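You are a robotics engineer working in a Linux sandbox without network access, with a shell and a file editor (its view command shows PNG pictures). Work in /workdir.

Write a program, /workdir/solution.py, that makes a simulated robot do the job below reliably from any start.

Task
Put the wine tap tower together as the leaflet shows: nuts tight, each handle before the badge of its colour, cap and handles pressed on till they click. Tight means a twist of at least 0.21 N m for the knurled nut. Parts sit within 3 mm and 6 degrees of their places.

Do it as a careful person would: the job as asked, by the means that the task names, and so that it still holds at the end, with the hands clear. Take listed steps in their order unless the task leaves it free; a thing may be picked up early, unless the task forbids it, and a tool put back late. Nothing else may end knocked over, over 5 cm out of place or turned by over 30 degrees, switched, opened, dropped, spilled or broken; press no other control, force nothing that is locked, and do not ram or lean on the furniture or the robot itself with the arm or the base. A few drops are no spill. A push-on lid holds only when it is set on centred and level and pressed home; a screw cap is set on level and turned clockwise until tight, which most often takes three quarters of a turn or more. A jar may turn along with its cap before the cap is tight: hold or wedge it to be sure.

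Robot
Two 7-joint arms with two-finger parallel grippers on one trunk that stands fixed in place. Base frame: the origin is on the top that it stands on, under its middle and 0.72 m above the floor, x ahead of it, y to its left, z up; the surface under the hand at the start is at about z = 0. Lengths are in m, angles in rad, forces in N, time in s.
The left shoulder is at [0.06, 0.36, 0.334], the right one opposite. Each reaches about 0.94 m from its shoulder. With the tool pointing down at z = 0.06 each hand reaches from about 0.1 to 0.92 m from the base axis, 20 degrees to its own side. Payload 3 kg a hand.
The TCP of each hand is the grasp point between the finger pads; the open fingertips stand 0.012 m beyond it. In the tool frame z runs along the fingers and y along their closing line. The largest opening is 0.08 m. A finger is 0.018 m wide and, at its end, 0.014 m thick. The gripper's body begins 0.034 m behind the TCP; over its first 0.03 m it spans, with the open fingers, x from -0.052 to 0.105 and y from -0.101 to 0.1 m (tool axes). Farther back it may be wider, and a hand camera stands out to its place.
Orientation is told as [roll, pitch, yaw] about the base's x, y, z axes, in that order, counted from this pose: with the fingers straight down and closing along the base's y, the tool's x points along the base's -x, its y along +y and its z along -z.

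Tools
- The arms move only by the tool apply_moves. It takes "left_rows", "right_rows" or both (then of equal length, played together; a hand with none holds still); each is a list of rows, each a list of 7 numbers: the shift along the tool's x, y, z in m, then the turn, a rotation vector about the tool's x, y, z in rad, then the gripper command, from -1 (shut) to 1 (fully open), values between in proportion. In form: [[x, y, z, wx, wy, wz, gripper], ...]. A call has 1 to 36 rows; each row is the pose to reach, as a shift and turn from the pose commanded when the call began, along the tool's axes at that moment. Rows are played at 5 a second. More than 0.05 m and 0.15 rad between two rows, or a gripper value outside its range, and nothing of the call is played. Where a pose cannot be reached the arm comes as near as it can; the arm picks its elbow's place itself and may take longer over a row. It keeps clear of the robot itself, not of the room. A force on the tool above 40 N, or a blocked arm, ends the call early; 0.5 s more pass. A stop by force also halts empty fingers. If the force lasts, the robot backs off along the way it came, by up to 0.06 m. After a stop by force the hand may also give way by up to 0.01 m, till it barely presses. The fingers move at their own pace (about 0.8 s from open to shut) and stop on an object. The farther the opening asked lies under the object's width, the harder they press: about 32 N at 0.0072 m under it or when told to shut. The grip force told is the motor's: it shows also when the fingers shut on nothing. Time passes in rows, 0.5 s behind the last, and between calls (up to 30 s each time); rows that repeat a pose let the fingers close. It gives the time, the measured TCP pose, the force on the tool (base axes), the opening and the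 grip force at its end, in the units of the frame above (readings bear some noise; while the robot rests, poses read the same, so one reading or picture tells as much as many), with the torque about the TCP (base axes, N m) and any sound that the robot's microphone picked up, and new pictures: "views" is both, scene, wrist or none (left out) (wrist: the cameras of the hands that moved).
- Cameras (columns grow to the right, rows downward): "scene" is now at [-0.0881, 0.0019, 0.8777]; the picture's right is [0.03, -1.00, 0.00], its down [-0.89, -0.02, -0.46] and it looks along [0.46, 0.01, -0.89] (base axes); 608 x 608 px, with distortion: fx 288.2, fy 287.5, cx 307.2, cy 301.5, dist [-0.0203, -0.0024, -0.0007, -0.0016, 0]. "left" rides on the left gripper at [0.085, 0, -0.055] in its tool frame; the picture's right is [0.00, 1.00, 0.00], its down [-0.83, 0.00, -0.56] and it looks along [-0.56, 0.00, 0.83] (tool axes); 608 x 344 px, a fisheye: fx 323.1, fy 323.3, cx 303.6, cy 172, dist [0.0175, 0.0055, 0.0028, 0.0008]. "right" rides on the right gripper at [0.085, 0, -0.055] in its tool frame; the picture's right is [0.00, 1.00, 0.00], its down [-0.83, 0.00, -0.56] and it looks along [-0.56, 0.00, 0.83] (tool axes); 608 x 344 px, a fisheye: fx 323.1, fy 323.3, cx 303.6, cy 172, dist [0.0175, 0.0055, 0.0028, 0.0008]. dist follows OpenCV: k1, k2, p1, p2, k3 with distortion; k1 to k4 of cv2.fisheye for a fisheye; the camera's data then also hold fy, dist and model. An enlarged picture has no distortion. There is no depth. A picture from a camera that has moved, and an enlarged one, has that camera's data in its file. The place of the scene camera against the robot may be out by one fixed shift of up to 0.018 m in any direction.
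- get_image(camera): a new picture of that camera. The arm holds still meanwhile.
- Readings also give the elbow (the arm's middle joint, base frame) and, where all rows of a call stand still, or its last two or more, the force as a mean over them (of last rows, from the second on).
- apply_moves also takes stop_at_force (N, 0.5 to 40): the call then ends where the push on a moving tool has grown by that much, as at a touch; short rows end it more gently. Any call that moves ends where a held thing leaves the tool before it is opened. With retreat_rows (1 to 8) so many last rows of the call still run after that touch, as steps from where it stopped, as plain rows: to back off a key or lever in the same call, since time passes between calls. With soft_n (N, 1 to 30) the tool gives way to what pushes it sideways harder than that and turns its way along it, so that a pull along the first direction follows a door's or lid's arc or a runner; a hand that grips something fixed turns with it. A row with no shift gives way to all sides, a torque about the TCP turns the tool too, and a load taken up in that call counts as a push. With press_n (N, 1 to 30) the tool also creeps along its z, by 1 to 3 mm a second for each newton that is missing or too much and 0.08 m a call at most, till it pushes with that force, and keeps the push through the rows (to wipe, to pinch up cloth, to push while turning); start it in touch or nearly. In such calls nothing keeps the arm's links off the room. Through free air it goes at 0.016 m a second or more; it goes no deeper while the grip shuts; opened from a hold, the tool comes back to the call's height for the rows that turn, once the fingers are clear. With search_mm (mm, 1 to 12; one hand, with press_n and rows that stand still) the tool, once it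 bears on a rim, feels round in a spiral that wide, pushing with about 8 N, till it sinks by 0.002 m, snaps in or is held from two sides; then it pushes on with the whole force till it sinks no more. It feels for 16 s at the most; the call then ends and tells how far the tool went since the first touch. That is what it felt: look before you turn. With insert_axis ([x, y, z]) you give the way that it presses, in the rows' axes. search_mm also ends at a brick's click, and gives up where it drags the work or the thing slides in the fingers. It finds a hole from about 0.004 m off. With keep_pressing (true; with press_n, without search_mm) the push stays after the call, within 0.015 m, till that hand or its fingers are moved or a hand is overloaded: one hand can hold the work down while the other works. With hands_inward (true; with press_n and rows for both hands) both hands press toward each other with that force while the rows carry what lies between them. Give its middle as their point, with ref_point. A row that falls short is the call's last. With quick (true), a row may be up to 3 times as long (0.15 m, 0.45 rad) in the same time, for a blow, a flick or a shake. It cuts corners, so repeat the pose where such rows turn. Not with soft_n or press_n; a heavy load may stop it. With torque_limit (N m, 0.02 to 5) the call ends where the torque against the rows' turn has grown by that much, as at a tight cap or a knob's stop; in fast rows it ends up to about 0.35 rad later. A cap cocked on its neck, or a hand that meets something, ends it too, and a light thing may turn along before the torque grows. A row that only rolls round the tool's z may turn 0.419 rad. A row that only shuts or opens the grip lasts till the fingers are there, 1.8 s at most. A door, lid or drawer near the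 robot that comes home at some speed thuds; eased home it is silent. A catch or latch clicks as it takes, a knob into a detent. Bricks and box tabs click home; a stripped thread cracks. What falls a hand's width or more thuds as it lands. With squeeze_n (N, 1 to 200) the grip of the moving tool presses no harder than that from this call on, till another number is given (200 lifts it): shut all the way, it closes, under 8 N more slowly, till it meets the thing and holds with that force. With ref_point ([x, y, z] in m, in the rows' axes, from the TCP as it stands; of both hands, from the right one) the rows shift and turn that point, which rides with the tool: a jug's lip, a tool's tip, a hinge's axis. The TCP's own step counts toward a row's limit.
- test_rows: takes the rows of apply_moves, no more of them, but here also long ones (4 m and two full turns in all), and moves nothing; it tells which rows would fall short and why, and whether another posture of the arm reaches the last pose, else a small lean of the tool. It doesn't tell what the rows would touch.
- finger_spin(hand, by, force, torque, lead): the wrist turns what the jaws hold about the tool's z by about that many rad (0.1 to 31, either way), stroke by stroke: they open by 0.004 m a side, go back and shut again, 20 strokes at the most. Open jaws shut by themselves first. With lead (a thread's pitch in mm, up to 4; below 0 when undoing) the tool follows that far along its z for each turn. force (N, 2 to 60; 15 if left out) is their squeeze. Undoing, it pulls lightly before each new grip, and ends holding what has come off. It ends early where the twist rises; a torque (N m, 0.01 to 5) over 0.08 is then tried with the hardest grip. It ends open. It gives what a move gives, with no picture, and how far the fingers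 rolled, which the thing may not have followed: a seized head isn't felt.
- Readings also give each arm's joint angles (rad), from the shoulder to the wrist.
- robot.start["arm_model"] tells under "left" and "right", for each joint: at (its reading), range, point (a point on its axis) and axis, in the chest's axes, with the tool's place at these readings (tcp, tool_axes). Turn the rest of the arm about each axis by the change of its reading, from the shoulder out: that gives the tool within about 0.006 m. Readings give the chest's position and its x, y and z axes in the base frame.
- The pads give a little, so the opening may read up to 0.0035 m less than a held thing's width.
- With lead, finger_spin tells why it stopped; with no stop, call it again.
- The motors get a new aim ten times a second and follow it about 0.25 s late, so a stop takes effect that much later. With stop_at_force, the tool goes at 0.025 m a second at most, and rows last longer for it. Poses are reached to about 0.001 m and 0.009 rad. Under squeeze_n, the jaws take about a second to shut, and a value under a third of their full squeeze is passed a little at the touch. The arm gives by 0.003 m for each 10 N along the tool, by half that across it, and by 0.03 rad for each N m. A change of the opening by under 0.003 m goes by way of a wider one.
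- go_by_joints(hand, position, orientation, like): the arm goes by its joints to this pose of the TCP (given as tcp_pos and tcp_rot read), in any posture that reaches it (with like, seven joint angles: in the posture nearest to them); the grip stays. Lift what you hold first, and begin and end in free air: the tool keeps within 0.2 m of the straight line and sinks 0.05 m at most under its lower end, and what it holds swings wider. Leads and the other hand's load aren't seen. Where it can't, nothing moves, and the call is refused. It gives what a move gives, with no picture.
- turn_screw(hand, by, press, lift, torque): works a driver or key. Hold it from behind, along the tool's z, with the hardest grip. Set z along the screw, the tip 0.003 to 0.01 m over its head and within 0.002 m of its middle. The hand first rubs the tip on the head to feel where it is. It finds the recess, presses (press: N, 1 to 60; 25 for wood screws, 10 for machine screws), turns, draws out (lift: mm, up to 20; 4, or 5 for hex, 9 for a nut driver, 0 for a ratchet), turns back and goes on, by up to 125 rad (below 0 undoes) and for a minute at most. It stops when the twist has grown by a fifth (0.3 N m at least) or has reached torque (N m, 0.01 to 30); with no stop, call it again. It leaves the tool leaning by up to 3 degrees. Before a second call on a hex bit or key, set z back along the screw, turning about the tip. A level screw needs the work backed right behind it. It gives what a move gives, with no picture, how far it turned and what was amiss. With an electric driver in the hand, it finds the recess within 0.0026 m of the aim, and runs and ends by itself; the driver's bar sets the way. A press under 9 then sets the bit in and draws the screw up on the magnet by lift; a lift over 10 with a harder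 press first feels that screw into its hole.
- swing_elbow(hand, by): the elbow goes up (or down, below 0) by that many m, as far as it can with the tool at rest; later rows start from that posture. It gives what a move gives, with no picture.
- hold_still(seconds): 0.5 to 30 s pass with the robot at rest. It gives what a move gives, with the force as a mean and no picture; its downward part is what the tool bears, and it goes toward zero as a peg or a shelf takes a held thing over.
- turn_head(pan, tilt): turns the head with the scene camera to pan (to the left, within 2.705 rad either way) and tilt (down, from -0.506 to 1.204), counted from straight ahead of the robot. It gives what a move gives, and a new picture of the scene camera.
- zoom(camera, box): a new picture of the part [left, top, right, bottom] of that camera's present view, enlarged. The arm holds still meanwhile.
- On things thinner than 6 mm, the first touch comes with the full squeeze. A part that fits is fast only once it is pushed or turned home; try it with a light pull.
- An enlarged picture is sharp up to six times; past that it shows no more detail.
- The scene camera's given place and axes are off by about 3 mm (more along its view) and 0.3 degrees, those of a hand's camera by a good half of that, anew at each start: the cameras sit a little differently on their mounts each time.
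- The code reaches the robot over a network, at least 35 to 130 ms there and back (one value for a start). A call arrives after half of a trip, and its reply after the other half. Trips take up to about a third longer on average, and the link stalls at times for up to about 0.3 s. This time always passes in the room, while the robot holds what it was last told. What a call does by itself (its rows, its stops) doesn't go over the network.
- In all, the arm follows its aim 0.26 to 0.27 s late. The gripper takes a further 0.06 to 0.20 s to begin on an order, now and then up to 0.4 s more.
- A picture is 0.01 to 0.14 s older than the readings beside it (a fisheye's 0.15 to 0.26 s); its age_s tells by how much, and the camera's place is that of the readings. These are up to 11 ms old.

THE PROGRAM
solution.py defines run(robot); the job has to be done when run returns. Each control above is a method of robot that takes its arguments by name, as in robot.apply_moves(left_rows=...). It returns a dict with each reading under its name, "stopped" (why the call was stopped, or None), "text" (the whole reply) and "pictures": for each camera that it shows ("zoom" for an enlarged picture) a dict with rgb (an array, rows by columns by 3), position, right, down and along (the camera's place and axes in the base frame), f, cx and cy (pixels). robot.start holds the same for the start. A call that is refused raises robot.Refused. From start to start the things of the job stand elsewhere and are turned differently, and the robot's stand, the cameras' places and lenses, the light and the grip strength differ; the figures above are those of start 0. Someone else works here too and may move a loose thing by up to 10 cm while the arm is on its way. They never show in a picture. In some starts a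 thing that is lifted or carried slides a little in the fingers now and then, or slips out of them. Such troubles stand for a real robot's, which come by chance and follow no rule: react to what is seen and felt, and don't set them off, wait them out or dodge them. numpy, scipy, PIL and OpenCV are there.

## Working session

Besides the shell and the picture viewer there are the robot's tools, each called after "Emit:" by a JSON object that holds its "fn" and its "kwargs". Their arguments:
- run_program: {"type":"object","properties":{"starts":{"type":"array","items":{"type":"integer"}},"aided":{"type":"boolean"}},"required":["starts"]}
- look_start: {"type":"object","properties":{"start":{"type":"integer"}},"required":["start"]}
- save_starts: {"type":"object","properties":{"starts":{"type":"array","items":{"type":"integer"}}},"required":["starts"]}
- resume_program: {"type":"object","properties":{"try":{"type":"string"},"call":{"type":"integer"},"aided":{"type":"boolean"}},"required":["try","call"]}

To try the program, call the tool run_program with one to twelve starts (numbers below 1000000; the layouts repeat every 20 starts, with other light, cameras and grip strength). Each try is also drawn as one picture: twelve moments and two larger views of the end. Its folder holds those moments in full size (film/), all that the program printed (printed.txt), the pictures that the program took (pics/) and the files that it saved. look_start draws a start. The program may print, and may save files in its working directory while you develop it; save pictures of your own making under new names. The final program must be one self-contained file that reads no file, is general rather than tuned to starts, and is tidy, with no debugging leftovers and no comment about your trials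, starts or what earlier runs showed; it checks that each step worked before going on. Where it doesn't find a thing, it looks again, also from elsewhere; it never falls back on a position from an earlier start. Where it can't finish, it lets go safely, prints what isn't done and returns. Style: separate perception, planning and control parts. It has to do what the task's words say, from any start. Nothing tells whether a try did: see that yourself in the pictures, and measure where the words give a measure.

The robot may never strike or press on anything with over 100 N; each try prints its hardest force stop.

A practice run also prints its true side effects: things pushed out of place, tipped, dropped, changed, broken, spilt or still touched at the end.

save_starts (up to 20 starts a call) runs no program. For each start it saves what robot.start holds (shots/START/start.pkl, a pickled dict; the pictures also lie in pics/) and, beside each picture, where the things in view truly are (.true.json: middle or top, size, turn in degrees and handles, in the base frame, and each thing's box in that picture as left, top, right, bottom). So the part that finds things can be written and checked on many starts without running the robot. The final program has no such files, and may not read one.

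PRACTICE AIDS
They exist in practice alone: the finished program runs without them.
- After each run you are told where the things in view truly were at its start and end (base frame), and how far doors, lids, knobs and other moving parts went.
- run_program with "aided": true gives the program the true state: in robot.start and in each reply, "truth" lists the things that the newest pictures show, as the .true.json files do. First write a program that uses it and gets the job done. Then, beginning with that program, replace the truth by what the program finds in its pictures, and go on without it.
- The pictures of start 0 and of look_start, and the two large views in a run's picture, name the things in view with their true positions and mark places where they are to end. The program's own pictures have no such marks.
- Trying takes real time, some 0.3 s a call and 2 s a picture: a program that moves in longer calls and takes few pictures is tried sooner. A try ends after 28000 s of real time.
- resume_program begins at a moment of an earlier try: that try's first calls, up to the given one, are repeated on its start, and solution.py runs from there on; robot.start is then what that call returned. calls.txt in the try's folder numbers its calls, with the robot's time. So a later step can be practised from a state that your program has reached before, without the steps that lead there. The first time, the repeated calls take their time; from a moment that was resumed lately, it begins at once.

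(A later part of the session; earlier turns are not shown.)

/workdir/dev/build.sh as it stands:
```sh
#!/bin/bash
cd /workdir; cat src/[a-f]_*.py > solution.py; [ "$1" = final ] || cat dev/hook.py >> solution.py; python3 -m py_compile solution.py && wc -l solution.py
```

```bash
cd /workdir; cat src/d_*.py
```

```text
# ======================================================================================
# Planning
# ======================================================================================

def tube(start, end, radius, spacing=0.006):
    length = np.linalg.norm(end - start)
    profile = np.array([(0, 0), (radius, 0), (radius, length), (0, length)])
    return start + skin(profile, spacing) @ frame_along(unit(end - start)).T


def ball(middle, radius):
    angles = np.linspace(0, math.pi, 9)
    return middle + skin(radius * np.stack([np.sin(angles), -np.cos(angles)], axis=1), 0.02)


def block(origin, axes, low, high, spacing=0.006):
    lines = [np.linspace(a, b, math.ceil((b - a) / spacing) + 1) for a, b in zip(low, high)]
    return origin + grid(*lines) @ axes.T


def fence(origin, axes, low, high, height):
    """The upper edge of a rim round a rectangle."""
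    points = block(np.zeros(3), np.eye(3), (*low, height), (*high, height), 0.004)
    return origin + points[(np.isclose(points[:, :2], low) | np.isclose(points[:, :2], high)).any(axis=1)] @ axes.T


SNUG, AMPLE = 0.0008, 0.04              # the least room that will do, and the most that is measured
BENCH_SIDE, BENCH_BACK = 0.605, 0.72    # the arms keep within these, as a wall may stand beside the bench and a ledge behind it


class World:
    """What is known of the room: the points of all fixed things, the loose parts and the mounted ones."""

    GIVE = 0.003        # flat supports count as this much lower, since the fingertips must come close to them

    def __init__(self, reaches, head):
        self.room = [tube(reach.shoulder * [1, 1, 0], reach.shoulder, 0.085, 0.015) for reach in reaches.values()]
        self.room += [tube(np.zeros(3), head + 0.08 * UP, 0.06, 0.02), tube(np.zeros(3), 0.18 * UP, 0.092, 0.015),
                      grid([BENCH_BACK], span(BENCH_SIDE, 0.012), np.linspace(0, 0.16, 14))]
        self.shoulders = {hand: ball(reach.shoulder, 0.125) for hand, reach in reaches.items()}
        self.resting = {hand: reach.skin_at_rest() for hand, reach in reaches.items()}
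        self.tower, self.leaflet, self.holders, self.loose, self.mounted = [], [], [], [], []

    def set_tower(self, tower):
        axes, self.tower = tower.axes, []
        back, left = axes[:, 0], axes[:, 1]
        for tap in tower.taps:
            rim = tap.foot
            self.tower += [tube(rim - 0.015 * UP, rim, 0.011, 0.004), tube(rim - 0.05 * UP, rim - 0.012 * UP, 0.015),
                           tube(rim - 0.027 * UP, rim - 0.027 * UP + 0.07 * back, 0.016),
                           block(rim, axes, (-0.041, -0.008, -0.078), (-0.024, 0.008, -0.035)),
                           block(rim, axes, (-0.030, -0.008, -0.050), (-0.010, 0.008, -0.028)),
                           block(rim, axes, (0.052, -0.037, -0.012), (0.060, 0.037, 0.025))]
        top = tower.column.foot
        base, bar = top * [1, 1, 0], top - 0.054 * UP
        drip_tray = (-0.220, -0.180), (-0.062, 0.180)
        self.tower += [tube(base, top, 0.038, 0.008), tube(bar - 0.176 * left, bar + 0.176 * left, 0.034, 0.008),
                       tube(base, base + (0.005 - self.GIVE) * UP, 0.056, 0.008),
                       block(base + (0.0125 - self.GIVE) * UP, axes, *((*corner, 0) for corner in drip_tray), 0.008),
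                       fence(base, axes, *drip_tray, 0.018 - self.GIVE / 2)]

    def set_leaflet(self, foot, axes):
        """The sheet, and the space under it, where its stand is."""
        sheet = block(foot, axes, (-0.002, -LEAFLET_WIDTH / 2, 0), (-0.002, LEAFLET_WIDTH / 2, LEAFLET_LENGTH), 0.01)
        self.leaflet = [sheet, np.linspace(sheet[::7], sheet[::7] * [1, 1, 0], 8).reshape(-1, 3)]

    def add_holders(self, tower):
        """The trays, which are where the parts stand in them."""
        standing = [part for part in self.loose if part.tilt < 0.1]
        levers = [part.foot * [1, 1, 0] for part in standing if part.kind is LEVER]
        handles = [part.foot * [1, 1, 0] for part in standing if part.kind.shape is HANDLE_SHAPE]
        plate = TRAY_HEIGHT - self.GIVE
        axes = row_axes(levers, tower.axes)
        for spot in levers:
            peg = spot - 0.080 * axes[:, 0]
            self.holders += [block(spot, axes, (-0.104, -0.026, plate), (0.024, 0.026, plate)),
                             block((spot + 0.008 * unit(np.mean(levers, axis=0) - spot + 1e-9)), axes, (-0.015, -0.026, 0.016), (0.015, 0.026, 0.022), 0.005),
                             tube(peg + TRAY_HEIGHT * UP, peg + (0.016 - self.GIVE / 2) * UP, 0.0078, 0.003),
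                             tube(peg + 0.016 * UP, peg + 0.024 * UP, 0.004, 0.003)]
        axes = row_axes(handles, tower.axes)
        for spot in handles:
            self.holders += [block(spot, axes, (-0.104, -0.026, plate), (0.124, 0.026, plate)),
                             tube(spot + TRAY_HEIGHT * UP, spot + 0.020 * UP, 0.004, 0.003)]
        ring = skin(np.array([(0.035, 0.0), (0.041, 0.0), (0.041, 0.009), (0.035, 0.009)]), 0.005)
        self.holders += [part.foot + ring for part in standing if part.kind is CAP]

    def obstacles(self, hand=None, without=None):
        """All points but those of one body; if they are for a hand, also its own shoulder and the other arm at rest."""
        bodies = [body.skin for body in self.loose + self.mounted if body is not without]
        arms = [self.shoulders[name] if name == hand else self.resting[name] for name in self.resting if hand]
        return cKDTree(np.concatenate(self.room + self.tower + self.leaflet + self.holders + bodies + arms))

    def parts(self, kind):
        return [part for part in self.loose if part.kind is kind]

    def spare(self, kind):
        """How many parts of this kind have to be loose."""
        return kind.count - sum(part.kind is kind for part in self.mounted)

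    def missing(self):
        return [kind for kind in KINDS if len(self.parts(kind)) < self.spare(kind)]

    def note(self, parts):
        """Takes in sightings. Of each kind only so many are believed as there can be."""
        self.loose = apart(self.loose + parts)
        self.loose = [part for kind in KINDS for part in self.parts(kind)[:self.spare(kind)]]

    def free_places(self, near):
        """Bare places on the table, the best first: not far off, and with nothing tall about."""
        points = self.obstacles().data
        places = grid(np.arange(0.12, BENCH_BACK - 0.1, 0.02), span(BENCH_SIDE - 0.15, 0.02), [0])
        bare, roomy = (cKDTree(points[(points[:, 2] > height) & (points[:, 2] < 0.25)] * [1, 1, 0]).query(places)[0] for height in (0, 0.04))
        costs = np.linalg.norm(places - near * [1, 1, 0], axis=1) - 8 * np.minimum(roomy, 0.16) - 4 * np.minimum(bare, 0.08)
        chosen = []
        for place in places[[index for index in np.argsort(costs) if bare[index] > 0.055]]:
            if all(level_gap(place, other) > 0.12 for other in chosen):
                chosen.append(place)
        return chosen[:4]


def row_axes(spots, usual):
    """Back, left and up of a row of holders."""
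    if len(spots) < 2:
        return usual
    left = np.linalg.svd(np.array(spots) - np.mean(spots, axis=0))[2][0]
    left = left * np.sign(left @ usual[:, 1])
    return np.stack([np.cross(left, UP), left, UP], axis=1)


def to_hand(body, position, axes):
    return replace(body, foot=(body.foot - position) @ axes, axis=body.axis @ axes, sunk=0.0)


def from_hand(load, position, axes):
    return replace(load, foot=position + axes @ load.foot, axis=axes @ load.axis)


def upright_pitch(load):
    """The pitch of the hand at which its load stands upright."""
    return math.atan2(load.axis[0], -load.axis[2])


def between(start, end, step, angle=0.13):
    """Poses from start (left out) to end, no farther apart than that."""
    change = offset(end, start)
    count = max(1, math.ceil(np.linalg.norm(change[:3]) / step), math.ceil(np.linalg.norm(change[3:]) / angle))
    return list(np.linspace(start, start + change, count + 1)[1:])


YAWS = span(3.0, 0.2)
CORNERS = grid([0, 1], [0, 1], [0, 1])[:, None]


def hand_room(position, axes, opening, obstacles, load=None):
    """The least distance of the hand and its load from the obstacles, the table and the sides of the bench."""
    low, high = hand_blocks(opening)
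    corners = low + CORNERS * (high - low)
    corners = position + np.concatenate([corners, corners * [1, -1, 1]]) @ axes.T
    gap = min(AMPLE, corners[..., 2].min() + World.GIVE, BENCH_SIDE - np.abs(corners[..., 1]).max())
    local = (obstacles.data - position) @ axes
    local = local[(np.abs(local[:, 1]) < 0.146) & (np.abs(local[:, 0] - 0.02) < 0.13) & (np.abs(local[:, 2] + 0.035) < 0.155)]
    if not len(local):
        return gap
    if load is not None:
        heights = (local - load.middle) @ load.axis
        radii = np.linalg.norm(local - load.middle - heights[:, None] * load.axis, axis=1)
        gap = min(gap, np.hypot(np.maximum(np.abs(heights) - load.kind.shape.height / 2, 0),
                                np.maximum(radii - load.kind.shape.radius, 0)).min())
    local[:, 1] = np.abs(local[:, 1])
    outside = np.maximum(np.maximum(low[:, None] - local, local - high[:, None]), 0)
    return min(gap, math.sqrt(np.einsum("bnk,bnk->bn", outside, outside).min()))


def room_at(poses, opening, obstacles):
    return min(hand_room(pose[:3], tool_axes(pose), opening, obstacles) for pose in poses)


@dataclass(eq=False)
class Stance:
    """A pose of the hand with the joint angles in which the arm takes it, and how ill they suit the arm."""
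    pose: np.ndarray
    joints: np.ndarray
    strain: float = 0.0


class Reach:
    """The build of one arm. Each joint turns the axis of the joint before it into that of the joint after it."""

    UPPER_ARM, FOREARM, ELBOW, WRIST, HAND = 0.316, 0.384, 0.0825, 0.088, 0.207
    SWINGS = span(1.2, 0.075)       # of the wrist round the hand's axis, from the side that faces the shoulder
    RADII = np.array([0.062, 0.062, 0.063, 0.06, 0.05, 0.047, 0.06, 0.056, 0.054, 0.05, 0.05])

    def __init__(self, model, chest):
        self.shoulder = np.array(model["point"][1]) + chest
        self.limits = np.array(model["range"])
        self.mirror = math.copysign(1, model["axis"][0][2])
        self.senses = np.where(np.arange(7) % 2, 1, self.mirror)
        self.rest = self.unswung(np.array([*(self.shoulder + [0.42, 0, 0.46]), 0.0, -0.7]))

    def postures(self, pose):
        """The joint angles for a pose, one row for each swing; not numbers where there are none."""
        _, across, along = tool_axes(pose).T
        end = pose[:3] - self.HAND * along
        wrist = swung(unit(np.cross(along, self.shoulder - end)), along, self.SWINGS[:, None])
        aside = np.cross(wrist, along)
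        back = self.shoulder - end - self.WRIST * aside
        stretch, back = np.sqrt(dot(back, back)), unit(back)

        def splay(bone, other):
            """The angle between a bone and the line from shoulder to wrist."""
            cosine = (stretch ** 2 + bone ** 2 - other ** 2) / (2 * stretch * math.hypot(bone, self.ELBOW))
            return np.arccos(cosine) + math.atan2(self.ELBOW, bone)

        with np.errstate(invalid="ignore"):
            up, out = -dot(back, along), dot(back, aside)
            bend = np.arctan2(out, up) - np.arccos(np.cos(splay(self.FOREARM, self.UPPER_ARM)) / np.hypot(up, out))
            forearm = swung(along, wrist, -bend)
            elbow = unit(np.cross(forearm, back))
            upper_arm = swung(-back, elbow, -splay(self.UPPER_ARM, self.FOREARM))
        shoulder = unit(np.cross(UP, upper_arm) + 1e-6 * elbow)
        shoulder *= np.sign(dot(shoulder, elbow))
        axes = np.stack(np.broadcast_arrays([0, 1, 0], UP, shoulder, upper_arm, elbow, forearm, wrist, along, across), axis=1)
        before, own, after = axes[:, :-2], axes[:, 1:-1], axes[:, 2:]
        angles = np.arctan2(dot(np.cross(before, after), own), dot(before, after))[..., 0] * self.senses
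        middle = self.limits.mean(axis=1)
        return middle + wrapped(angles - middle)

    def unswung(self, pose):
        return Stance(pose, self.postures(pose)[len(self.SWINGS) // 2])

    def build(self, joints):
        """For each row of joint angles: the tool's place, its axes, and the middles of balls that cover the arm."""
        axes = [np.array([0.0, 1.0, 0.0]), UP]
        for angle in (joints * self.senses).T:
            axes.append(swung(axes[-2], axes[-1], angle[:, None]))
        upper_arm, elbow_axis, forearm, wrist_axis, along, across = axes[3:]
        elbow = self.shoulder + self.UPPER_ARM * upper_arm + self.ELBOW * np.cross(elbow_axis, upper_arm)
        wrist = elbow + self.FOREARM * forearm - self.ELBOW * np.cross(elbow_axis, forearm)
        end = wrist - self.WRIST * np.cross(wrist_axis, along)
        bulge = self.mirror * wrist_axis
        balls = [elbow + 0.055 * elbow_axis, elbow - 0.055 * elbow_axis, wrist - 0.30 * forearm, wrist - 0.22 * forearm,
                 wrist - 0.16 * forearm + 0.06 * bulge, wrist - 0.08 * forearm + 0.08 * bulge, wrist + 0.07 * bulge, wrist,
                 end, end - 0.04 * along, end + 0.06 * along]
        return end + self.HAND * along, np.stack([np.cross(across, along), across, along], axis=-1), np.stack(balls, axis=1)

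    def skin_at_rest(self):
        """Points all over shoulder, arm and hand, with some margin."""
        position, axes, balls = (each[0] for each in self.build(self.rest.joints[None]))
        return np.concatenate([tube(self.shoulder - [0, 0.135, 0], self.shoulder + [0, 0.135, 0], 0.065, 0.015),
                               tube(self.shoulder, balls[:2].mean(axis=0), 0.08, 0.02), *map(ball, balls, self.RADII + 0.02),
                               block(position, axes, (-0.07, -0.12, -0.15), (0.125, 0.12, 0.025), 0.025)])

    def arm_room(self, balls, obstacles):
        gaps = np.minimum(balls[..., 2], BENCH_SIDE - np.abs(balls[..., 1]))
        gaps = np.minimum(gaps, obstacles.query(balls, distance_upper_bound=AMPLE + self.RADII.max())[0])
        return np.minimum((gaps - self.RADII).min(axis=1), AMPLE)

    def slack(self, joints):
        return np.minimum(joints - self.limits[:, 0], self.limits[:, 1] - joints).min(axis=-1)

    def stances(self, poses, obstacles):
        """The stances for the first pose from which the arm can go on to the others, the easiest first."""
        postures = np.array([self.postures(pose) for pose in poses])
        slack = self.slack(postures).min(axis=0)
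        swings, postures, slack = self.SWINGS[slack > 0.04], postures[:, slack > 0.04], slack[slack > 0.04]
        if not len(swings):
            return []
        room = np.min([self.arm_room(self.build(joints)[2], obstacles) for joints in postures], axis=0)
        strains = (0.4 * np.abs(swings) + 0.15 * np.abs(postures[0, :, 2]) + 3 * np.maximum(0.16 - slack, 0)
                   + 25 * np.maximum(0.025 - room, 0))
        return [Stance(poses[0], postures[0, index], strains[index]) for index in np.argsort(strains) if room[index] > 0.005]
< truncated lines 272-276 >
...self.slack(postures) > 0.04]
        return Stance(pose, postures[np.linalg.norm(postures - other.joints, axis=1).argmin()]) if len(postures) else None


class Router:
    """Finds a way aside, up, across and down, on each leg of which all joints turn evenly."""

    LEAST_HEIGHT = 0.17     # of the hand on its way across: over any part that stands on the table
    ASIDE = [np.zeros(5)] + [np.array([*(distance * heading), 0, pitch]) for distance, pitch in ((0, 0.3), (0.035, 0), (0.07, 0), (0.07, 0.3), (0.12, 0))
                             for heading in headings(8 if distance else 1, math.pi / 2)]

    def __init__(self, reach, opening, obstacles, load=None):
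        self.reach, self.opening, self.obstacles, self.load = reach, opening, obstacles, load
        self.known, self.ends = {}, []
        self.barred = []    # stances that the arm did not get to

    def rooms(self, joints):
        """The tool's place and the room round arm, hand and load, for each row of joint angles in turn."""
        for angles, position, axes, balls in zip(joints, *self.reach.build(joints)):
            key = angles.round(4).tobytes()
                self.known[key] = min(self.reach.arm_room(balls[None], self.obstacles)[0],
                                      hand_room(position, axes, self.opening, self.obstacles, self.load))
            yield position, self.known[key]

    def free(self, start, end, margin):
        """Whether a leg keeps that margin; near the ends of the way it need only be no worse off than they are."""
        if any(np.abs(end.joints - stance.joints).max() < 0.12 for stance in self.barred):
            return False
        count = math.ceil(max(np.linalg.norm(end.pose[:3] - start.pose[:3]) / 0.012, np.abs(end.joints - start.joints).max() / 0.06))
        floor = min(start.pose[2], end.pose[2]) - 0.035
        for position, room in self.rooms(np.linspace(start.joints, end.joints, count + 1)[1:]):
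            near_ends = min(there - 0.0015 + 0.15 * np.linalg.norm(position - place) for place, there in self.ends)
            if position[2] < floor or room < min(margin, max(near_ends, 1e-4 if self.ends[0][1] > 0.001 else near_ends)):
                return False
        return True

    def climb(self, end, height, margin):
        if end.pose[2] >= height:
            return [end]
        for shift in self.ASIDE:
            way = [end]
            for pose in [end.pose + shift] * bool(shift.any()) + [shifted(end.pose + shift, (height - end.pose[2]) * UP)]:
                way.append(self.reach.stance_like(pose, way[-1]))
                if way[-1] is None or not self.free(*way[-2:], margin):
                    break
            else:
                return way
        return None

    def route(self, start, goal):
        """The stances that lead from start (left out) to goal, or None."""
        self.ends = list(self.rooms(np.array([start.joints, goal.joints])))
        if self.ends[1][1] <= 0 or goal in self.barred:
            return None
        for margin in (0.02, 0.012, 0.006):
            for height in np.arange(np.clip(min(start.pose[2], goal.pose[2]), self.LEAST_HEIGHT, 0.45), 0.5, 0.04):
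                up = self.climb(start, height, margin)
                down = up and self.climb(goal, height, margin)
                if down and self.free(up[-1], down[-1], margin):
                    return up[1:] + down[::-1]
        return None


@dataclass
class Seat:
    """Where a part belongs: the place of its foot, the middle of the rim or tip that it meets first, and how deep it is hidden."""
    kind: Kind
    foot: np.ndarray
    mouth: np.ndarray
    sunk: float = 0.0

    @property
    def body(self):
        return Body(self.kind, self.foot, sunk=self.sunk)

    @staticmethod
    def skew(_kind):
        """How far from square to the fingers' closing line a part may lie when it is taken for this goal."""
        return 0.16

    def cost(self, grasp):
        """How ill a grasp suits this goal."""
        lean = upright_pitch(grasp.load)
        if abs(lean) > (1.25 if self.kind.long else 0.75) or grasp.station < min(0.03, self.kind.grips[0]):
            return math.inf
        return abs(lean - 0.15) + 4 * grasp.skew + level_gap(grasp.part.middle, self.foot)

    def way_in(self, load, yaw):
        """Poses of the hand with its load well over the mouth, close over it, just past it, and home."""
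        pose = np.array([0, 0, 0, yaw, upright_pitch(load)])
        feet = self.mouth + 0.028 * UP, self.mouth + 0.005 * UP, self.mouth - (self.kind.bore + 0.003) * UP, self.foot
        return [shifted(pose, foot - tool_axes(pose) @ load.foot) for foot in feet]

    def choices(self, load, yaw):
        yield self.way_in(load, yaw), 0.0

    def catches(self, part):
        """Whether the part is so far in, or on, that it stays there when it is let go."""
        return part.foot[2] + self.kind.bore < self.mouth[2] - 0.010

    def holds(self, part):
        return part.foot[2] > self.foot[2] - 0.005 and level_gap(part.foot, self.foot) < 0.01


@dataclass
class Siding:
    """Free places on the table, where a part can be put out of the way, or so that it can be taken up better."""
    places: list

    PITCHES = np.linspace(-0.45, 0.85, 14)      # at which the fingers can reach the table

    @staticmethod
    def skew(kind):
        return 0.7 if kind.long else 1.1

    @staticmethod
    def unrest(load, pitch):
        """How far the load is, at this pitch, from the attitude that it is to have: upright, unless it is long and would topple."""
        tilt = from_hand(load, np.zeros(3), tool_axes([0, 0, 0, 0, pitch])).facing(UP).tilt
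        stands = not load.kind.long or load.kind.clicks and tilt < 0.02
        return tilt if stands else 0.2 + abs(tilt - math.pi / 2)

    def best_pitch(self, load):
        pitches = [np.clip(upright_pitch(load), *self.PITCHES[[0, -1]]), *self.PITCHES]
        return min(pitches, key=lambda pitch: self.unrest(load, pitch) + 0.1 * abs(pitch))

    def cost(self, grasp):
        return 2 * self.unrest(grasp.load, self.best_pitch(grasp.load)) + 2 * min(grasp.skew, 1.3 - grasp.skew)

    def choices(self, load, yaw):
        pose = np.array([0, 0, 0, yaw, self.best_pitch(load)])
        part = from_hand(load, np.zeros(3), tool_axes(pose))
        for rank, place in enumerate(self.places):
            down = shifted(pose, place - [*part.middle[:2], min(part.lowest, -tip_depth(pose[4]))])
            yield [shifted(down, 0.04 * UP), down], 0.25 * rank


def goal_stances(load, opening, goal, reach, obstacles, near):
    """The stances from which the hand can put its load into a seat or siding and let go; the best first, and yaws near that one."""
    options = []
    for yaw in [near, *YAWS]:
        for way, cost in goal.choices(load, yaw):
            room = room_at(way, opening, obstacles)
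            for stance in reach.stances([way[0], way[-1]], obstacles)[:1] if room > SNUG else ():
                options.append((cost + stance.strain + 0.1 * abs(wrapped(yaw - near)) + 0.1 * abs(yaw) + 100 * max(0.0, 0.008 - room), stance))
    return [stance for _, stance in sorted(options, key=lambda option: option[0])]


def tip_depth(pitch):
    """How far below the tool's point the fingers end."""
    return 0.012 * math.cos(pitch) + 0.009 * abs(math.sin(pitch))


class Grasp:
    """How a hand takes a part: the pads go round it at a station of its axis, but their tips stay above what it rests on."""

    def __init__(self, part, station, yaw, pitch, cramped, slanting):
        """cramped: with the fingers opened less, and not so deep. slanting: coming along the fingers rather than from above."""
        self.part, self.station, self.cramped, self.slanting = part, station, cramped, slanting
        self.pose = np.array([*part.at(station), yaw, pitch])
        axes, points = tool_axes(self.pose), part.skin
        self.pose[:3] -= 0.002 * axes[:, 2]
        self.pose[2] = max(self.pose[2], points[:, 2].min() + 0.001 + tip_depth(pitch)) + 0.0025 * cramped
        self.above = shifted(self.pose, -0.04 * axes[:, 2] if slanting else max(0.036, points[:, 2].max() + 0.026 - self.pose[2]) * UP)
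        self.load = to_hand(part.facing(-axes[:, 2]), self.pose[:3], axes)
        self.skew = abs(self.load.axis[1])
        x, y, z = ((points - self.pose[:3]) @ axes).T
        self.width = 2 * np.abs(y[(np.abs(x) < 0.0095) & (z < 0.012)]).max(initial=0)
        self.opening = self.width + (0.005 if cramped else part.kind.play)
        self.fits = 0.006 < self.width < 0.05 and not ((np.abs(x) < 0.035) & (z < -0.028)).any()
        self.hand, self.cost = "", 0.0

    def adapted(self, part):
        """The same grasp for the part as it is now known to lie."""
        swing = math.atan2(*part.axis[1::-1]) - math.atan2(*self.part.axis[1::-1]) if abs(part.axis[2]) < 0.8 else 0.0
        return Grasp(part, self.station, wrapped(self.pose[3] + swing), self.pose[4], self.cramped, self.slanting)

    def resembles(self, other):
        change = offset(self.pose, other.pose)
        return self.hand == other.hand and np.linalg.norm(change[:3]) < 0.015 and np.linalg.norm(change[3:] * [1, 2]) < 0.5


def grasps(part, goal, obstacles, thorough):
    """The ways in which a hand has room to take the part for that goal; if the search is thorough, also cramped ones."""
    obstacles = cKDTree(obstacles.data[obstacles.query_ball_point(part.middle, 0.26)])
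    yaws, pitches, stations = YAWS, np.arange(-4, 9) / 10, part.kind.grips[:1]
    if part.tilt > 0.1 or thorough:
        yaws = wrapped(math.atan2(part.axis[1], part.axis[0]) + np.linspace(0, 2 * math.pi, 64 if thorough else 48, endpoint=False))
        pitches, stations = np.arange(-0.5, 1.01, 0.05) if thorough else np.arange(-0.45, 0.9, 0.1), part.kind.grips
    for station, yaw, pitch, cramped in grid(stations, yaws, pitches, range(1 + thorough)):
        for slanting in (False, True) if abs(np.cross(part.axis, [math.cos(yaw), math.sin(yaw), 0])[2]) < goal.skew(part.kind) else ():
            grasp = Grasp(part, station, yaw, pitch, cramped, slanting)
            if not grasp.fits or room_at([grasp.pose], grasp.opening, obstacles) < SNUG or (cost := goal.cost(grasp)) == math.inf:
                break
            room = room_at([grasp.pose, *between(grasp.pose, grasp.above, 0.012)], grasp.opening, obstacles)
            if room > SNUG:
                grasp.cost = (cost + 0.3 * abs(pitch) + 0.15 * abs(yaw) + 0.7 * cramped + 250 * max(0.0, 0.004 - room)
                              + 40 * max(0.0, 0.010 - room))
                yield grasp
            if room > SNUG or part.sunk:
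                break


def easiest_first(options, reaches, world):
    """The grasps that their arms can reach, each with its stance. An arm's strain is only worked out where it may matter."""
    obstacles = {hand: world.obstacles(hand) for hand in reaches}
    queue = [(option.cost, index, None) for index, option in enumerate(options)]
    heapq.heapify(queue)
    while queue:
        cost, index, stance = heapq.heappop(queue)
        option = options[index]
        if stance is not None:
            yield option, stance
        else:
            for stance in reaches[option.hand].stances([option.above, option.pose], obstacles[option.hand])[:1]:
                heapq.heappush(queue, (cost + stance.strain, index, stance))


def choose_grasp(parts, goal, world, arms, failures, thorough=False):
    """The best grasp with which to bring one of the parts to the goal, or None. failures: grasps that did not work."""
    options, rejected = [], []
    for part in parts:
        for grasp in grasps(part, goal, world.obstacles(without=part), thorough):
            for hand, arm in arms.items():
                option = copy(grasp)
                option.hand = hand
                option.cost += (2 * level_gap(part.middle, arm.reach.shoulder) + 4 * max(0.0, 0.85 - part.score)
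                                + 2 * sum(map(option.resembles, failures)))
                options.append(option)
    for grasp, stance in easiest_first(options, {hand: arm.reach for hand, arm in arms.items()}, world):
        if sum(map(grasp.resembles, rejected)) < 3:
            arm, others = arms[grasp.hand], world.obstacles(grasp.hand, without=grasp.part)
            empty, laden = Router(arm.reach, grasp.opening, world.obstacles(grasp.hand)), Router(arm.reach, grasp.width, others, grasp.load)
            ends = goal_stances(grasp.load, grasp.opening, goal, arm.reach, others, grasp.pose[3])[:2]
            if any(laden.route(stance, end) for end in ends) and empty.route(arm.stance, stance):
                return grasp
            rejected.append(grasp)
        if len(rejected) > 30:
            break
    return None


def clearing_grasp(part, siding, world, arms, failures):
    """A grasp with which to bring the part to the siding or, failing that, a neighbour that may be in its way; or None."""
    neighbours = [other for other in world.loose if other is not part and level_gap(other.middle, part.middle) < 0.13]
    neighbours.sort(key=lambda other: level_gap(other.middle, part.middle) - other.tip[2])
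    for mover, thorough in [(part, False), *((other, False) for other in neighbours), (part, True)]:
        grasp = choose_grasp([mover], siding, world, arms, failures, thorough)
        if grasp is not None:
            return grasp
    return None


def stroke_range(place, opening, reach, obstacles):
    """The yaw from which the upright hand is free to turn clockwise farthest there, and how far."""
    roll = reach.unswung(np.array([*place, 0.0, 0.0])).joints[6]
    sweeps, run = [], []
    for angle in np.arange(reach.limits[6, 0] + 0.3, reach.limits[6, 1] - 0.3, 0.1)[::int(reach.mirror)]:
        yaw = wrapped(reach.mirror * (roll - angle))
        free = room_at([np.array([*place, yaw, 0.0])], opening, obstacles) > 0.004
        run = [*run[-29:], yaw] if free else []
        if len(run) > 5:
            sweeps.append((len(run), -abs(run[len(run) // 2]), run[0]))
    if not sweeps:
        raise Trouble("there is no room to turn the nut")
    length, _, first = max(sweeps)
    return first, 0.1 * (length - 1)


def vantages(target, obstacles, mount):
    """Poses from which the hand's camera looks down on the target."""
    for distance, height in ((0.07, 0.41), (0.13, 0.41), (0.2, 0.38)):
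        for heading in headings(8, math.pi / 2)[[2, 6, 0, 4, 1, 7, 3, 5]]:
            eye = target * [1, 1, 0] + distance * heading + height * UP
            pose = np.array([0, 0, 0, 0, 0.47 + math.atan2(eye[0] - target[0], height)])
            pose[:3] = eye - tool_axes(pose) @ mount
            sight = np.linspace(eye, target + 0.25 * (eye - target), 30)
            if room_at([pose], 0.08, obstacles) > 0.02 and obstacles.query(sight)[0].min() > 0.012:
                yield pose
```

```bash
cd /workdir; cat src/e_*.py dev/hook.py; grep -l slipped runs/029*/printed.txt
```

```text
# ======================================================================================
# Control
# ======================================================================================

class Dropped(Exception):
    """A part has left the fingers."""

    def __init__(self, part):
        super().__init__(f"the {part.kind.name} slipped out of the fingers")
        self.part = part


class Link:
    """Calls the robot, and keeps its latest readings and what it has heard."""

    def __init__(self, robot):
        self.robot, self.readings, self.sounds = robot, dict(robot.start), []

    def call(self, name, **arguments):
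        try:
            reply = getattr(self.robot, name)(**arguments)
        except self.robot.Refused as refusal:
            raise Trouble(f"{name} was refused: {refusal}") from refusal
        self.readings.update(reply)
        self.sounds += [line for line in reply.get("text", "").splitlines() if line.startswith("heard")]
        return reply


class Arm:
    """One arm with its gripper. load is the part that it holds, in the tool's axes."""

    SHUT, EMPTY = 0.0, 0.004                    # the opening that is asked to hold a part, and the one below which none is held
    DOWNWARD = np.diag([-1.0, 1.0, -1.0])       # the tool's axes from which the robot counts its turns

    def __init__(self, link, name):
        self.link, self.name = link, name
        start = link.robot.start
        self.reach = Reach(start["arm_model"][name], np.array(start["chest position"]))
        self.opening, self.load = self.width, None

    def reading(self, what):
        return self.link.readings[f"{self.name}_{what}"]

    @property
    def position(self):
        return np.array(self.reading("tcp_pos"))

    @property
    def axes(self):
        return Rotation.from_euler("xyz", self.reading("tcp_rot")).as_matrix() @ self.DOWNWARD

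    @property
    def pose(self):
        axes = self.axes
        return np.array([*self.position, math.atan2(-axes[0, 1], axes[1, 1]), math.atan2(axes[2, 0], -axes[2, 2])])

    @property
    def stance(self):
        return Stance(self.pose, np.array(self.reading("joint angles")))

    @property
    def width(self):
        return self.reading("width")

    @property
    def carried(self):
        return from_hand(self.load, self.position, self.axes)

    def order(self, name, **arguments):
        """One call that moves this arm. Returns why it was stopped, if it was."""
        stopped = self.link.call(name, **arguments)["stopped"] or ""
        if "left the tool" in stopped:
            self.link.call("hold_still", seconds=1.5)
        if self.load is not None and self.width < self.EMPTY:
            lost, self.load = self.carried, None
            raise Dropped(lost)
        return stopped

    def go_by_joints(self, stance):
        angles = Rotation.from_matrix(tool_axes(stance.pose) @ self.DOWNWARD).as_euler("xyz")
        return self.order("go_by_joints", hand=self.name, position=stance.pose[:3].tolist(), orientation=angles.tolist(),
                          like=stance.joints.tolist())

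    def travel(self, route):
        """Goes from stance to stance. Returns the one that it could not get to, if any; it then stands in the one before."""
        for stance in route:
            before = self.stance
            try:
                stopped = self.go_by_joints(stance)
            except Trouble:
                return stance
            if "left the tool" in stopped:
                stopped = self.go_by_joints(stance)
            if stopped or np.linalg.norm(self.position - stance.pose[:3]) > 0.01:
                self.go_by_joints(before)
                return stance
        return None

    def rows(self, poses):
        position, axes = self.position, self.axes
        turns = Rotation.from_matrix([axes.T @ tool_axes(pose) for pose in poses]).as_rotvec()
        return [[*((pose[:3] - position) @ axes).tolist(), *vector.tolist(), self.grip_command()] for pose, vector in zip(poses, turns)]

    def grip_command(self):
        return float(np.clip(self.opening / 0.04 - 1, -1, 1))

    def play(self, rows, **options):
        return self.order("apply_moves", **{f"{self.name}_rows": rows}, views="none", **options)

    def hold(self, count=1, **options):
        return self.play([[0.0] * 6 + [self.grip_command()]] * count, **options)

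    def set_fingers(self, opening, **options):
        if opening != self.opening or options:
            self.opening = opening
            self.hold(**options)

    def move(self, goal):
        """Goes a short, straight way through free air."""
        stopped = self.play(self.rows(between(self.pose, goal, 0.012)))
        if np.linalg.norm(self.position - goal[:3]) > 0.012:
            raise Trouble(f"the {self.name} hand did not get through: {stopped or 'it fell short'}")

    def settle(self, pose, tolerance=0.0005):
        """Comes to a nearby pose as exactly as the joints allow."""
        for _ in range(5):
            miss = offset(self.pose, pose)
            if math.hypot(*miss[:2]) < tolerance and abs(miss[2]) < 2 * tolerance and np.abs(miss[3:]).max() < 0.012:
                return
            self.move(pose)

    def feel(self, goals, step=0.003, force=3.0):
        """Creeps through the poses until the tool meets something. Returns whether it did."""
        poses = [pose for a, b in zip([self.pose, *goals], goals) for pose in between(a, b, step)]
        return any(self.play(self.rows(poses[first:first + 36]), stop_at_force=force) for first in range(0, len(poses), 36))

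    def press(self, force, **options):
        self.hold(4, press_n=force, insert_axis=(-UP @ self.axes).tolist(), **options)

    def can_reach(self, goal):
        reply = self.link.call("test_rows", **{f"{self.name}_rows": self.rows(between(self.pose, goal, 0.012))})
        return "would fall short" not in reply["text"]

    def roll(self, angle, step, **options):
        """Turns the upright tool clockwise, following a thread. Returns how far, and whether the twist stopped it."""
        halfway = self.pose[3] - angle / 2
        angles = np.linspace(0, angle, math.ceil(abs(angle) / step) + 1)[1:].tolist()
        stopped = self.play([[0.0, 0.0, THREAD_LEAD * turned / (2 * math.pi), 0.0, 0.0, turned, self.grip_command()] for turned in angles],
                            **options)
        return angle / 2 + wrapped(halfway - self.pose[3]), "torque" in stopped




# ---- dev hook
import time as _time, pickle as _pickle, traceback as _tb
np.set_printoptions(precision=4, suppress=True, linewidth=200)
LIMIT=4000
_S = dict(n=0, link=None, job=None, log=[])
def _p(*a):
    l=_S['link']; print(f"[{_S['n']:4d} {l.readings['clock'] if l else 0:6.1f}]", *a)
def _mm(v): return np.round(np.asarray(v)*1000,1).tolist()
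def _truth(body):
    tr=_S['link'].readings.get('truth') or []
    tr=tr+[t for t in _S.get('seen',[]) if all(level_gap(t['centre'],u['centre'])>0.003 for u in tr)]
    c=[t for t in tr if body.kind.name.split()[-1] in t['name']]
    if not c: return ''
    t=min(c,key=lambda t:np.linalg.norm(np.array(t['centre'])-body.middle))
    return f" | err {_mm(body.middle-t['centre'])} ttilt {t.get('tilt')}"
def _b(body): return 'None' if body is None else f"{body.kind.name} {_mm(body.middle)} tilt {math.degrees(body.tilt):.1f} sc {body.score:.2f}"+_truth(body)
def _draw(v,bodies,tag):
    im=v.rgb.copy()
    for b,col in zip(bodies,[(0,255,255)]*99 if tag.startswith('survey') else [(255,0,0),(0,255,255)]):
        if b is None: continue
        pts,n=v.outline(b)
        for u in v.pixel(pts): cv2.circle(im,tuple(int(round(x*8)) for x in u),8,col,-1,cv2.LINE_AA,3)
    cv2.imwrite(f"d{_S['n']:04d}_{tag}.jpg",im[...,::-1])
def _wrap(owner,name,after=None,before=None):
    f=getattr(owner,name) if not isinstance(owner,dict) else owner[name]
    def g(*a,**k):
        if before: before(*a,**k)
        t=_time.process_time(); r=f(*a,**k)
        if after: after(r,_time.process_time()-t,*a,**k)
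        return r
    if isinstance(owner,dict): owner[name]=g
    else: setattr(owner,name,g)
def _call_after(r,dt,link,name,**k):
    _S['n']+=1;_S['link']=link
    if name=='zoom' and k['camera']!='scene': _S['seen']=(_S.get('seen',[])+(r.get('truth') or []))[-60:]
    if r.get('clock',0)>LIMIT: raise SystemExit
    for l in r.get('text','').splitlines():
        if l.startswith('heard') or 'out of reach' in l or (l.startswith('stopped') and 'by as much' not in l and 'torque grew' not in l and 'it sank' not in l): _p('   >',l[:170])
_wrap(Link,'call',_call_after)
def _save(tag,*a):
    def flat(x):
        if isinstance(x,Body): return ('B',x.kind.name,x.foot,x.axis,x.sunk,x.score)
        if isinstance(x,View):
            arm=_S['job'].active
            return ('V',cv2.imencode('.png',x.rgb)[1],x.focus,x.centre,x.eye,x.axes,arm.position,arm.axes,arm.width)
        if isinstance(x,list): return [flat(y) for y in x]
        return x
    _pickle.dump([flat(x) for x in a]+[_S['link'].readings.get('truth')],open(f"k{_S['n']:04d}_{tag}.pkl",'wb'))
G=globals()
_wrap(G,'calibrate',lambda r,dt,*a:_p('calib',_mm(r[0]),_mm(r[1].foot)))
_wrap(G,'find_again',lambda r,dt,b,v:(_p('  again',_b(r),'moved',r and _mm(r.middle-b.middle)),_draw(v,[b,r],'again'),_save('again',b,v,r)))
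_wrap(G,'find_mounted',lambda r,dt,b,v:(_p('  mounted',_b(r),'d',_mm(r.foot-b.foot)),_draw(v,[b,r],'mounted'),_save('mounted',b,v,r)))
_wrap(G,'find_in_hand',lambda r,dt,b,v,p,ax,bias:(_p('  inhand',_b(r),'d',_mm(r.foot-b.foot)),_draw(v,[b,r],'inhand'),_save('inhand',b,v,r)))
def _fp(r,dt,views,kinds,fallen=False,traces=None):
    if kinds and (fallen or not _S['job'].pictures):
        _S['k']=_S.get('k',0)+1; tag='survey'+'F'*fallen+str(_S['k']); _draw(views[0],r,tag); _save(tag,list(views),list(r),[k.name for k in kinds],None if traces is None else traces.data,_S.get('seen',[]))
        if fallen: _p('   fallen',[k.name for k in kinds],f'{dt:.0f}s',[_b(b) for b in r])
_wrap(G,'find_parts',_fp)
def _sv0(job,circles,traces=None): _S['old']=list(job.world.loose); _S['seen']=[]; _p('survey',[(_mm(c[:2]),round(float(r),2)) for c,r in circles])
def _sv(r,dt,job,circles,traces=None):
    for b in job.world.loose:
        if not any(o.kind is b.kind and np.linalg.norm(o.middle-b.middle)<0.003 for o in _S['old']): _p('    +',_b(b))
    _p('    missing',[k.name for k in job.world.missing()],f'{dt:.0f}s')
_wrap(Job,'survey',_sv,_sv0)
_wrap(G,'choose_grasp',lambda r,dt,parts,goal,*a:_p('choose',type(goal).__name__,parts[0].kind.name,r and f'{r.hand} {np.round(r.pose,3)} st {r.station} lean {upright_pitch(r.load):.2f} skew {r.skew:.2f} cr {r.cramped} sl {r.slanting} cost {r.cost:.2f}',f'{dt:.1f}s'))
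_wrap(G,'find_leaflet',lambda r,dt,v:(_p('leaflet',_mm(r[0]),round(math.atan2(-r[1][0,1],r[1][1,1]),2),f'{dt:.0f}s'),_S.update(room=v)))
_wrap(Job,'measure_tower',lambda r,dt,job:_p('tower',[_mm(t.foot) for t in job.tower.taps],_mm(job.tower.column.foot),job.tower.colours))
def _feel(r,dt,arm,goals,**k):
    if r or arm.load is not None and k.get('force',3)<5: _p('  feel',r,'tcp',_mm(arm.position),'foot',arm.load and _mm(arm.carried.foot),'F',arm.reading('contact_force'),'w',arm.width)
_wrap(Arm,'feel',_feel)
_wrap(Arm,'press',lambda r,dt,arm,f,**k:_p('  press',f,k,'foot',arm.load and _mm(arm.carried.foot),'F',arm.reading('contact_force')))
def _roll(r,dt,arm,a,s,torque_limit=None):
    t=torque_limit
    if t is None: return
    _S['turned']=_S.get('turned',0)+r[0]
    if r[1] or s<0.1: _p(f"  roll {r[0]:.2f} {r[1]} lim {t:.2f} total {_S['turned']:.1f} T {arm.reading('wrist_torque')[2]}",[(t['centre'][2],t['yaw']) for t in arm.link.readings.get('truth') or [] if 'nut' in t['name'] and level_gap(t['centre'],arm.position)<0.02])
_wrap(Arm,'roll',_roll)
_wrap(G,'stroke_range',lambda r,dt,*a:(_S.update(turned=0),_p('  strokes',np.round(r,2))))
_wrap(Job,'picture_table',lambda *a:_S.update(seen=[]))
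_wrap(Job,'__init__',lambda r,dt,job,robot:_S.update(job=job,link=job.link))
_rows=Arm.rows
def _rows2(arm,poses): _S['goal']=poses[-1]; _S['np']=len(poses); return _rows(arm,poses)
Arm.rows=_rows2
def _play_before(arm,rows,**k): _S['t0']=arm.link.readings['clock']
def _play_after(r,dt,arm,rows,**k):
    g=_S.pop('goal',None)
    if g is None and _S.get('missed') is not None: _p('     then',_mm(offset(arm.pose,_S['missed'])[:3]))
    _S['missed']=None
    if g is not None and not r:
        m=offset(arm.pose,g); T=arm.link.readings['clock']-_S['t0']
        if np.linalg.norm(m[:3])>0.007 or np.linalg.norm(m[3:])>0.03: _S['missed']=g; _p('   miss',arm.name,_mm(m[:3]),np.round(m[3:],3),'goal',np.round(g,3),f'rows {len(rows)} T {T:.1f}',np.round(arm.reading('joint angles'),2))
_wrap(Arm,'play',_play_after,_play_before)
_wrap(Arm,'can_reach',lambda r,dt,*a:_S.pop('goal',None))
def _gbj(r,dt,arm,st):
    j=np.array(arm.reading('joint angles'))
    if r or np.abs(j-st.joints).max()>0.25: _p('   gbj',arm.name,r,np.round(st.pose,3),np.round(st.joints,2),np.round(j,2))
_wrap(Arm,'go_by_joints',_gbj)
_wrap(Arm,'travel',lambda r,dt,arm,route:r and _p('   barred',arm.name,np.round(r.pose,3),np.round(r.joints,2),'from',np.round(arm.pose,3),np.round(arm.stance.joints,2)))
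def _ra(r,dt,job,arm,stances):
    if not r or dt>5: _p('   reach_any',arm.name,r,len(stances),f'{dt:.1f}s',stances and np.round(stances[0].pose,3))
_wrap(Job,'reach_any',_ra)
_run=run
def run(robot):
    try: _run(robot)
    except SystemExit: pass
    except Exception: print(''.join(l for l in _tb.format_exc().splitlines(True) if '~~' not in l and '^^' not in l and 'in g' not in l and '_time.process' not in l)[-1200:])
    _p('END cpu',round(_time.process_time()))
    print('\n'*400,' '*3000)
runs/029_start14/printed.txt
runs/029_start15/printed.txt
runs/029_start16/printed.txt
runs/029_start8/printed.txt
```

```bash
cd /workdir; bash dev/build.sh
```

```text
2168 solution.py
```

Emit:
{"fn": "run_program", "kwargs": {"starts": [8], "aided": true}}

```text
start 8: the program ran to its end; ended at 1508 s after 672 calls; force stops 0; side effects: none; picture: runs/033_start8/film.png
truly, at the start (base frame, m): brass lever middle [0.344, 0.448, 0.038], turned -90.0 degrees; nylon washer middle [0.304, 0.438, 0.012], turned -88.0 degrees; brass lever middle [0.344, 0.396, 0.038], turned -90.0 degrees; nylon washer middle [0.3, 0.393, 0.012], turned -99.0 degrees; brass lever middle [0.344, 0.344, 0.038], turned -90.0 degrees; nylon washer middle [0.28, 0.339, 0.012], turned -88.0 degrees; brass lever middle [0.344, 0.292, 0.038], turned -90.0 degrees; nylon washer middle [0.264, 0.292, 0.02], turned -90.0 degrees; knurled nut middle [0.237, -0.181, 0.019], turned -94.0 degrees; green handle middle [0.324, -0.296, 0.048], turned -90.0 degrees; knurled nut middle [0.252, -0.243, 0.019], turned -96.0 degrees; yellow handle middle [0.324, -0.192, 0.048], turned -90.0 degrees; knurled nut middle [0.237, -0.295, 0.019], turned -88.0 degrees; pink handle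 middle [0.324, -0.348, 0.048], turned -90.0 degrees; knurled nut middle [0.248, -0.351, 0.019], turned -90.0 degrees; red handle middle [0.324, -0.244, 0.048], turned -90.0 degrees
truly, at the end (base frame, m): brass lever middle [0.335, 0.006, 0.212], turned -90.0 degrees; nylon washer middle [0.334, 0.094, 0.208], turned -88.0 degrees; brass lever middle [0.333, 0.094, 0.212], turned -89.0 degrees; nylon washer middle [0.561, -0.264, 0.01], turned 117.0 degrees; brass lever middle [0.334, 0.182, 0.212], turned -88.0 degrees; nylon washer middle [0.334, 0.182, 0.208], turned -87.0 degrees; brass lever middle [0.334, -0.083, 0.212], turned -91.0 degrees; nylon washer middle [0.335, 0.005, 0.208], turned 60.0 degrees; knurled nut middle [0.334, 0.182, 0.206], turned -103.0 degrees; green handle middle [0.324, -0.296, 0.048], turned -90.0 degrees; knurled nut middle [0.252, -0.243, 0.019], turned -96.0 degrees; yellow handle middle [0.324, -0.192, 0.048], turned -90.0 degrees; knurled nut middle [0.237, -0.295, 0.019], turned -88.0 degrees; pink handle middle [0.324, -0.348, 0.048], turned -90.0 degrees; knurled nut middle [0.248, -0.351, 0.019], turned -90.0 degrees; red handle middle [0.324, -0.244, 0.048], turned -90.0 degrees
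```

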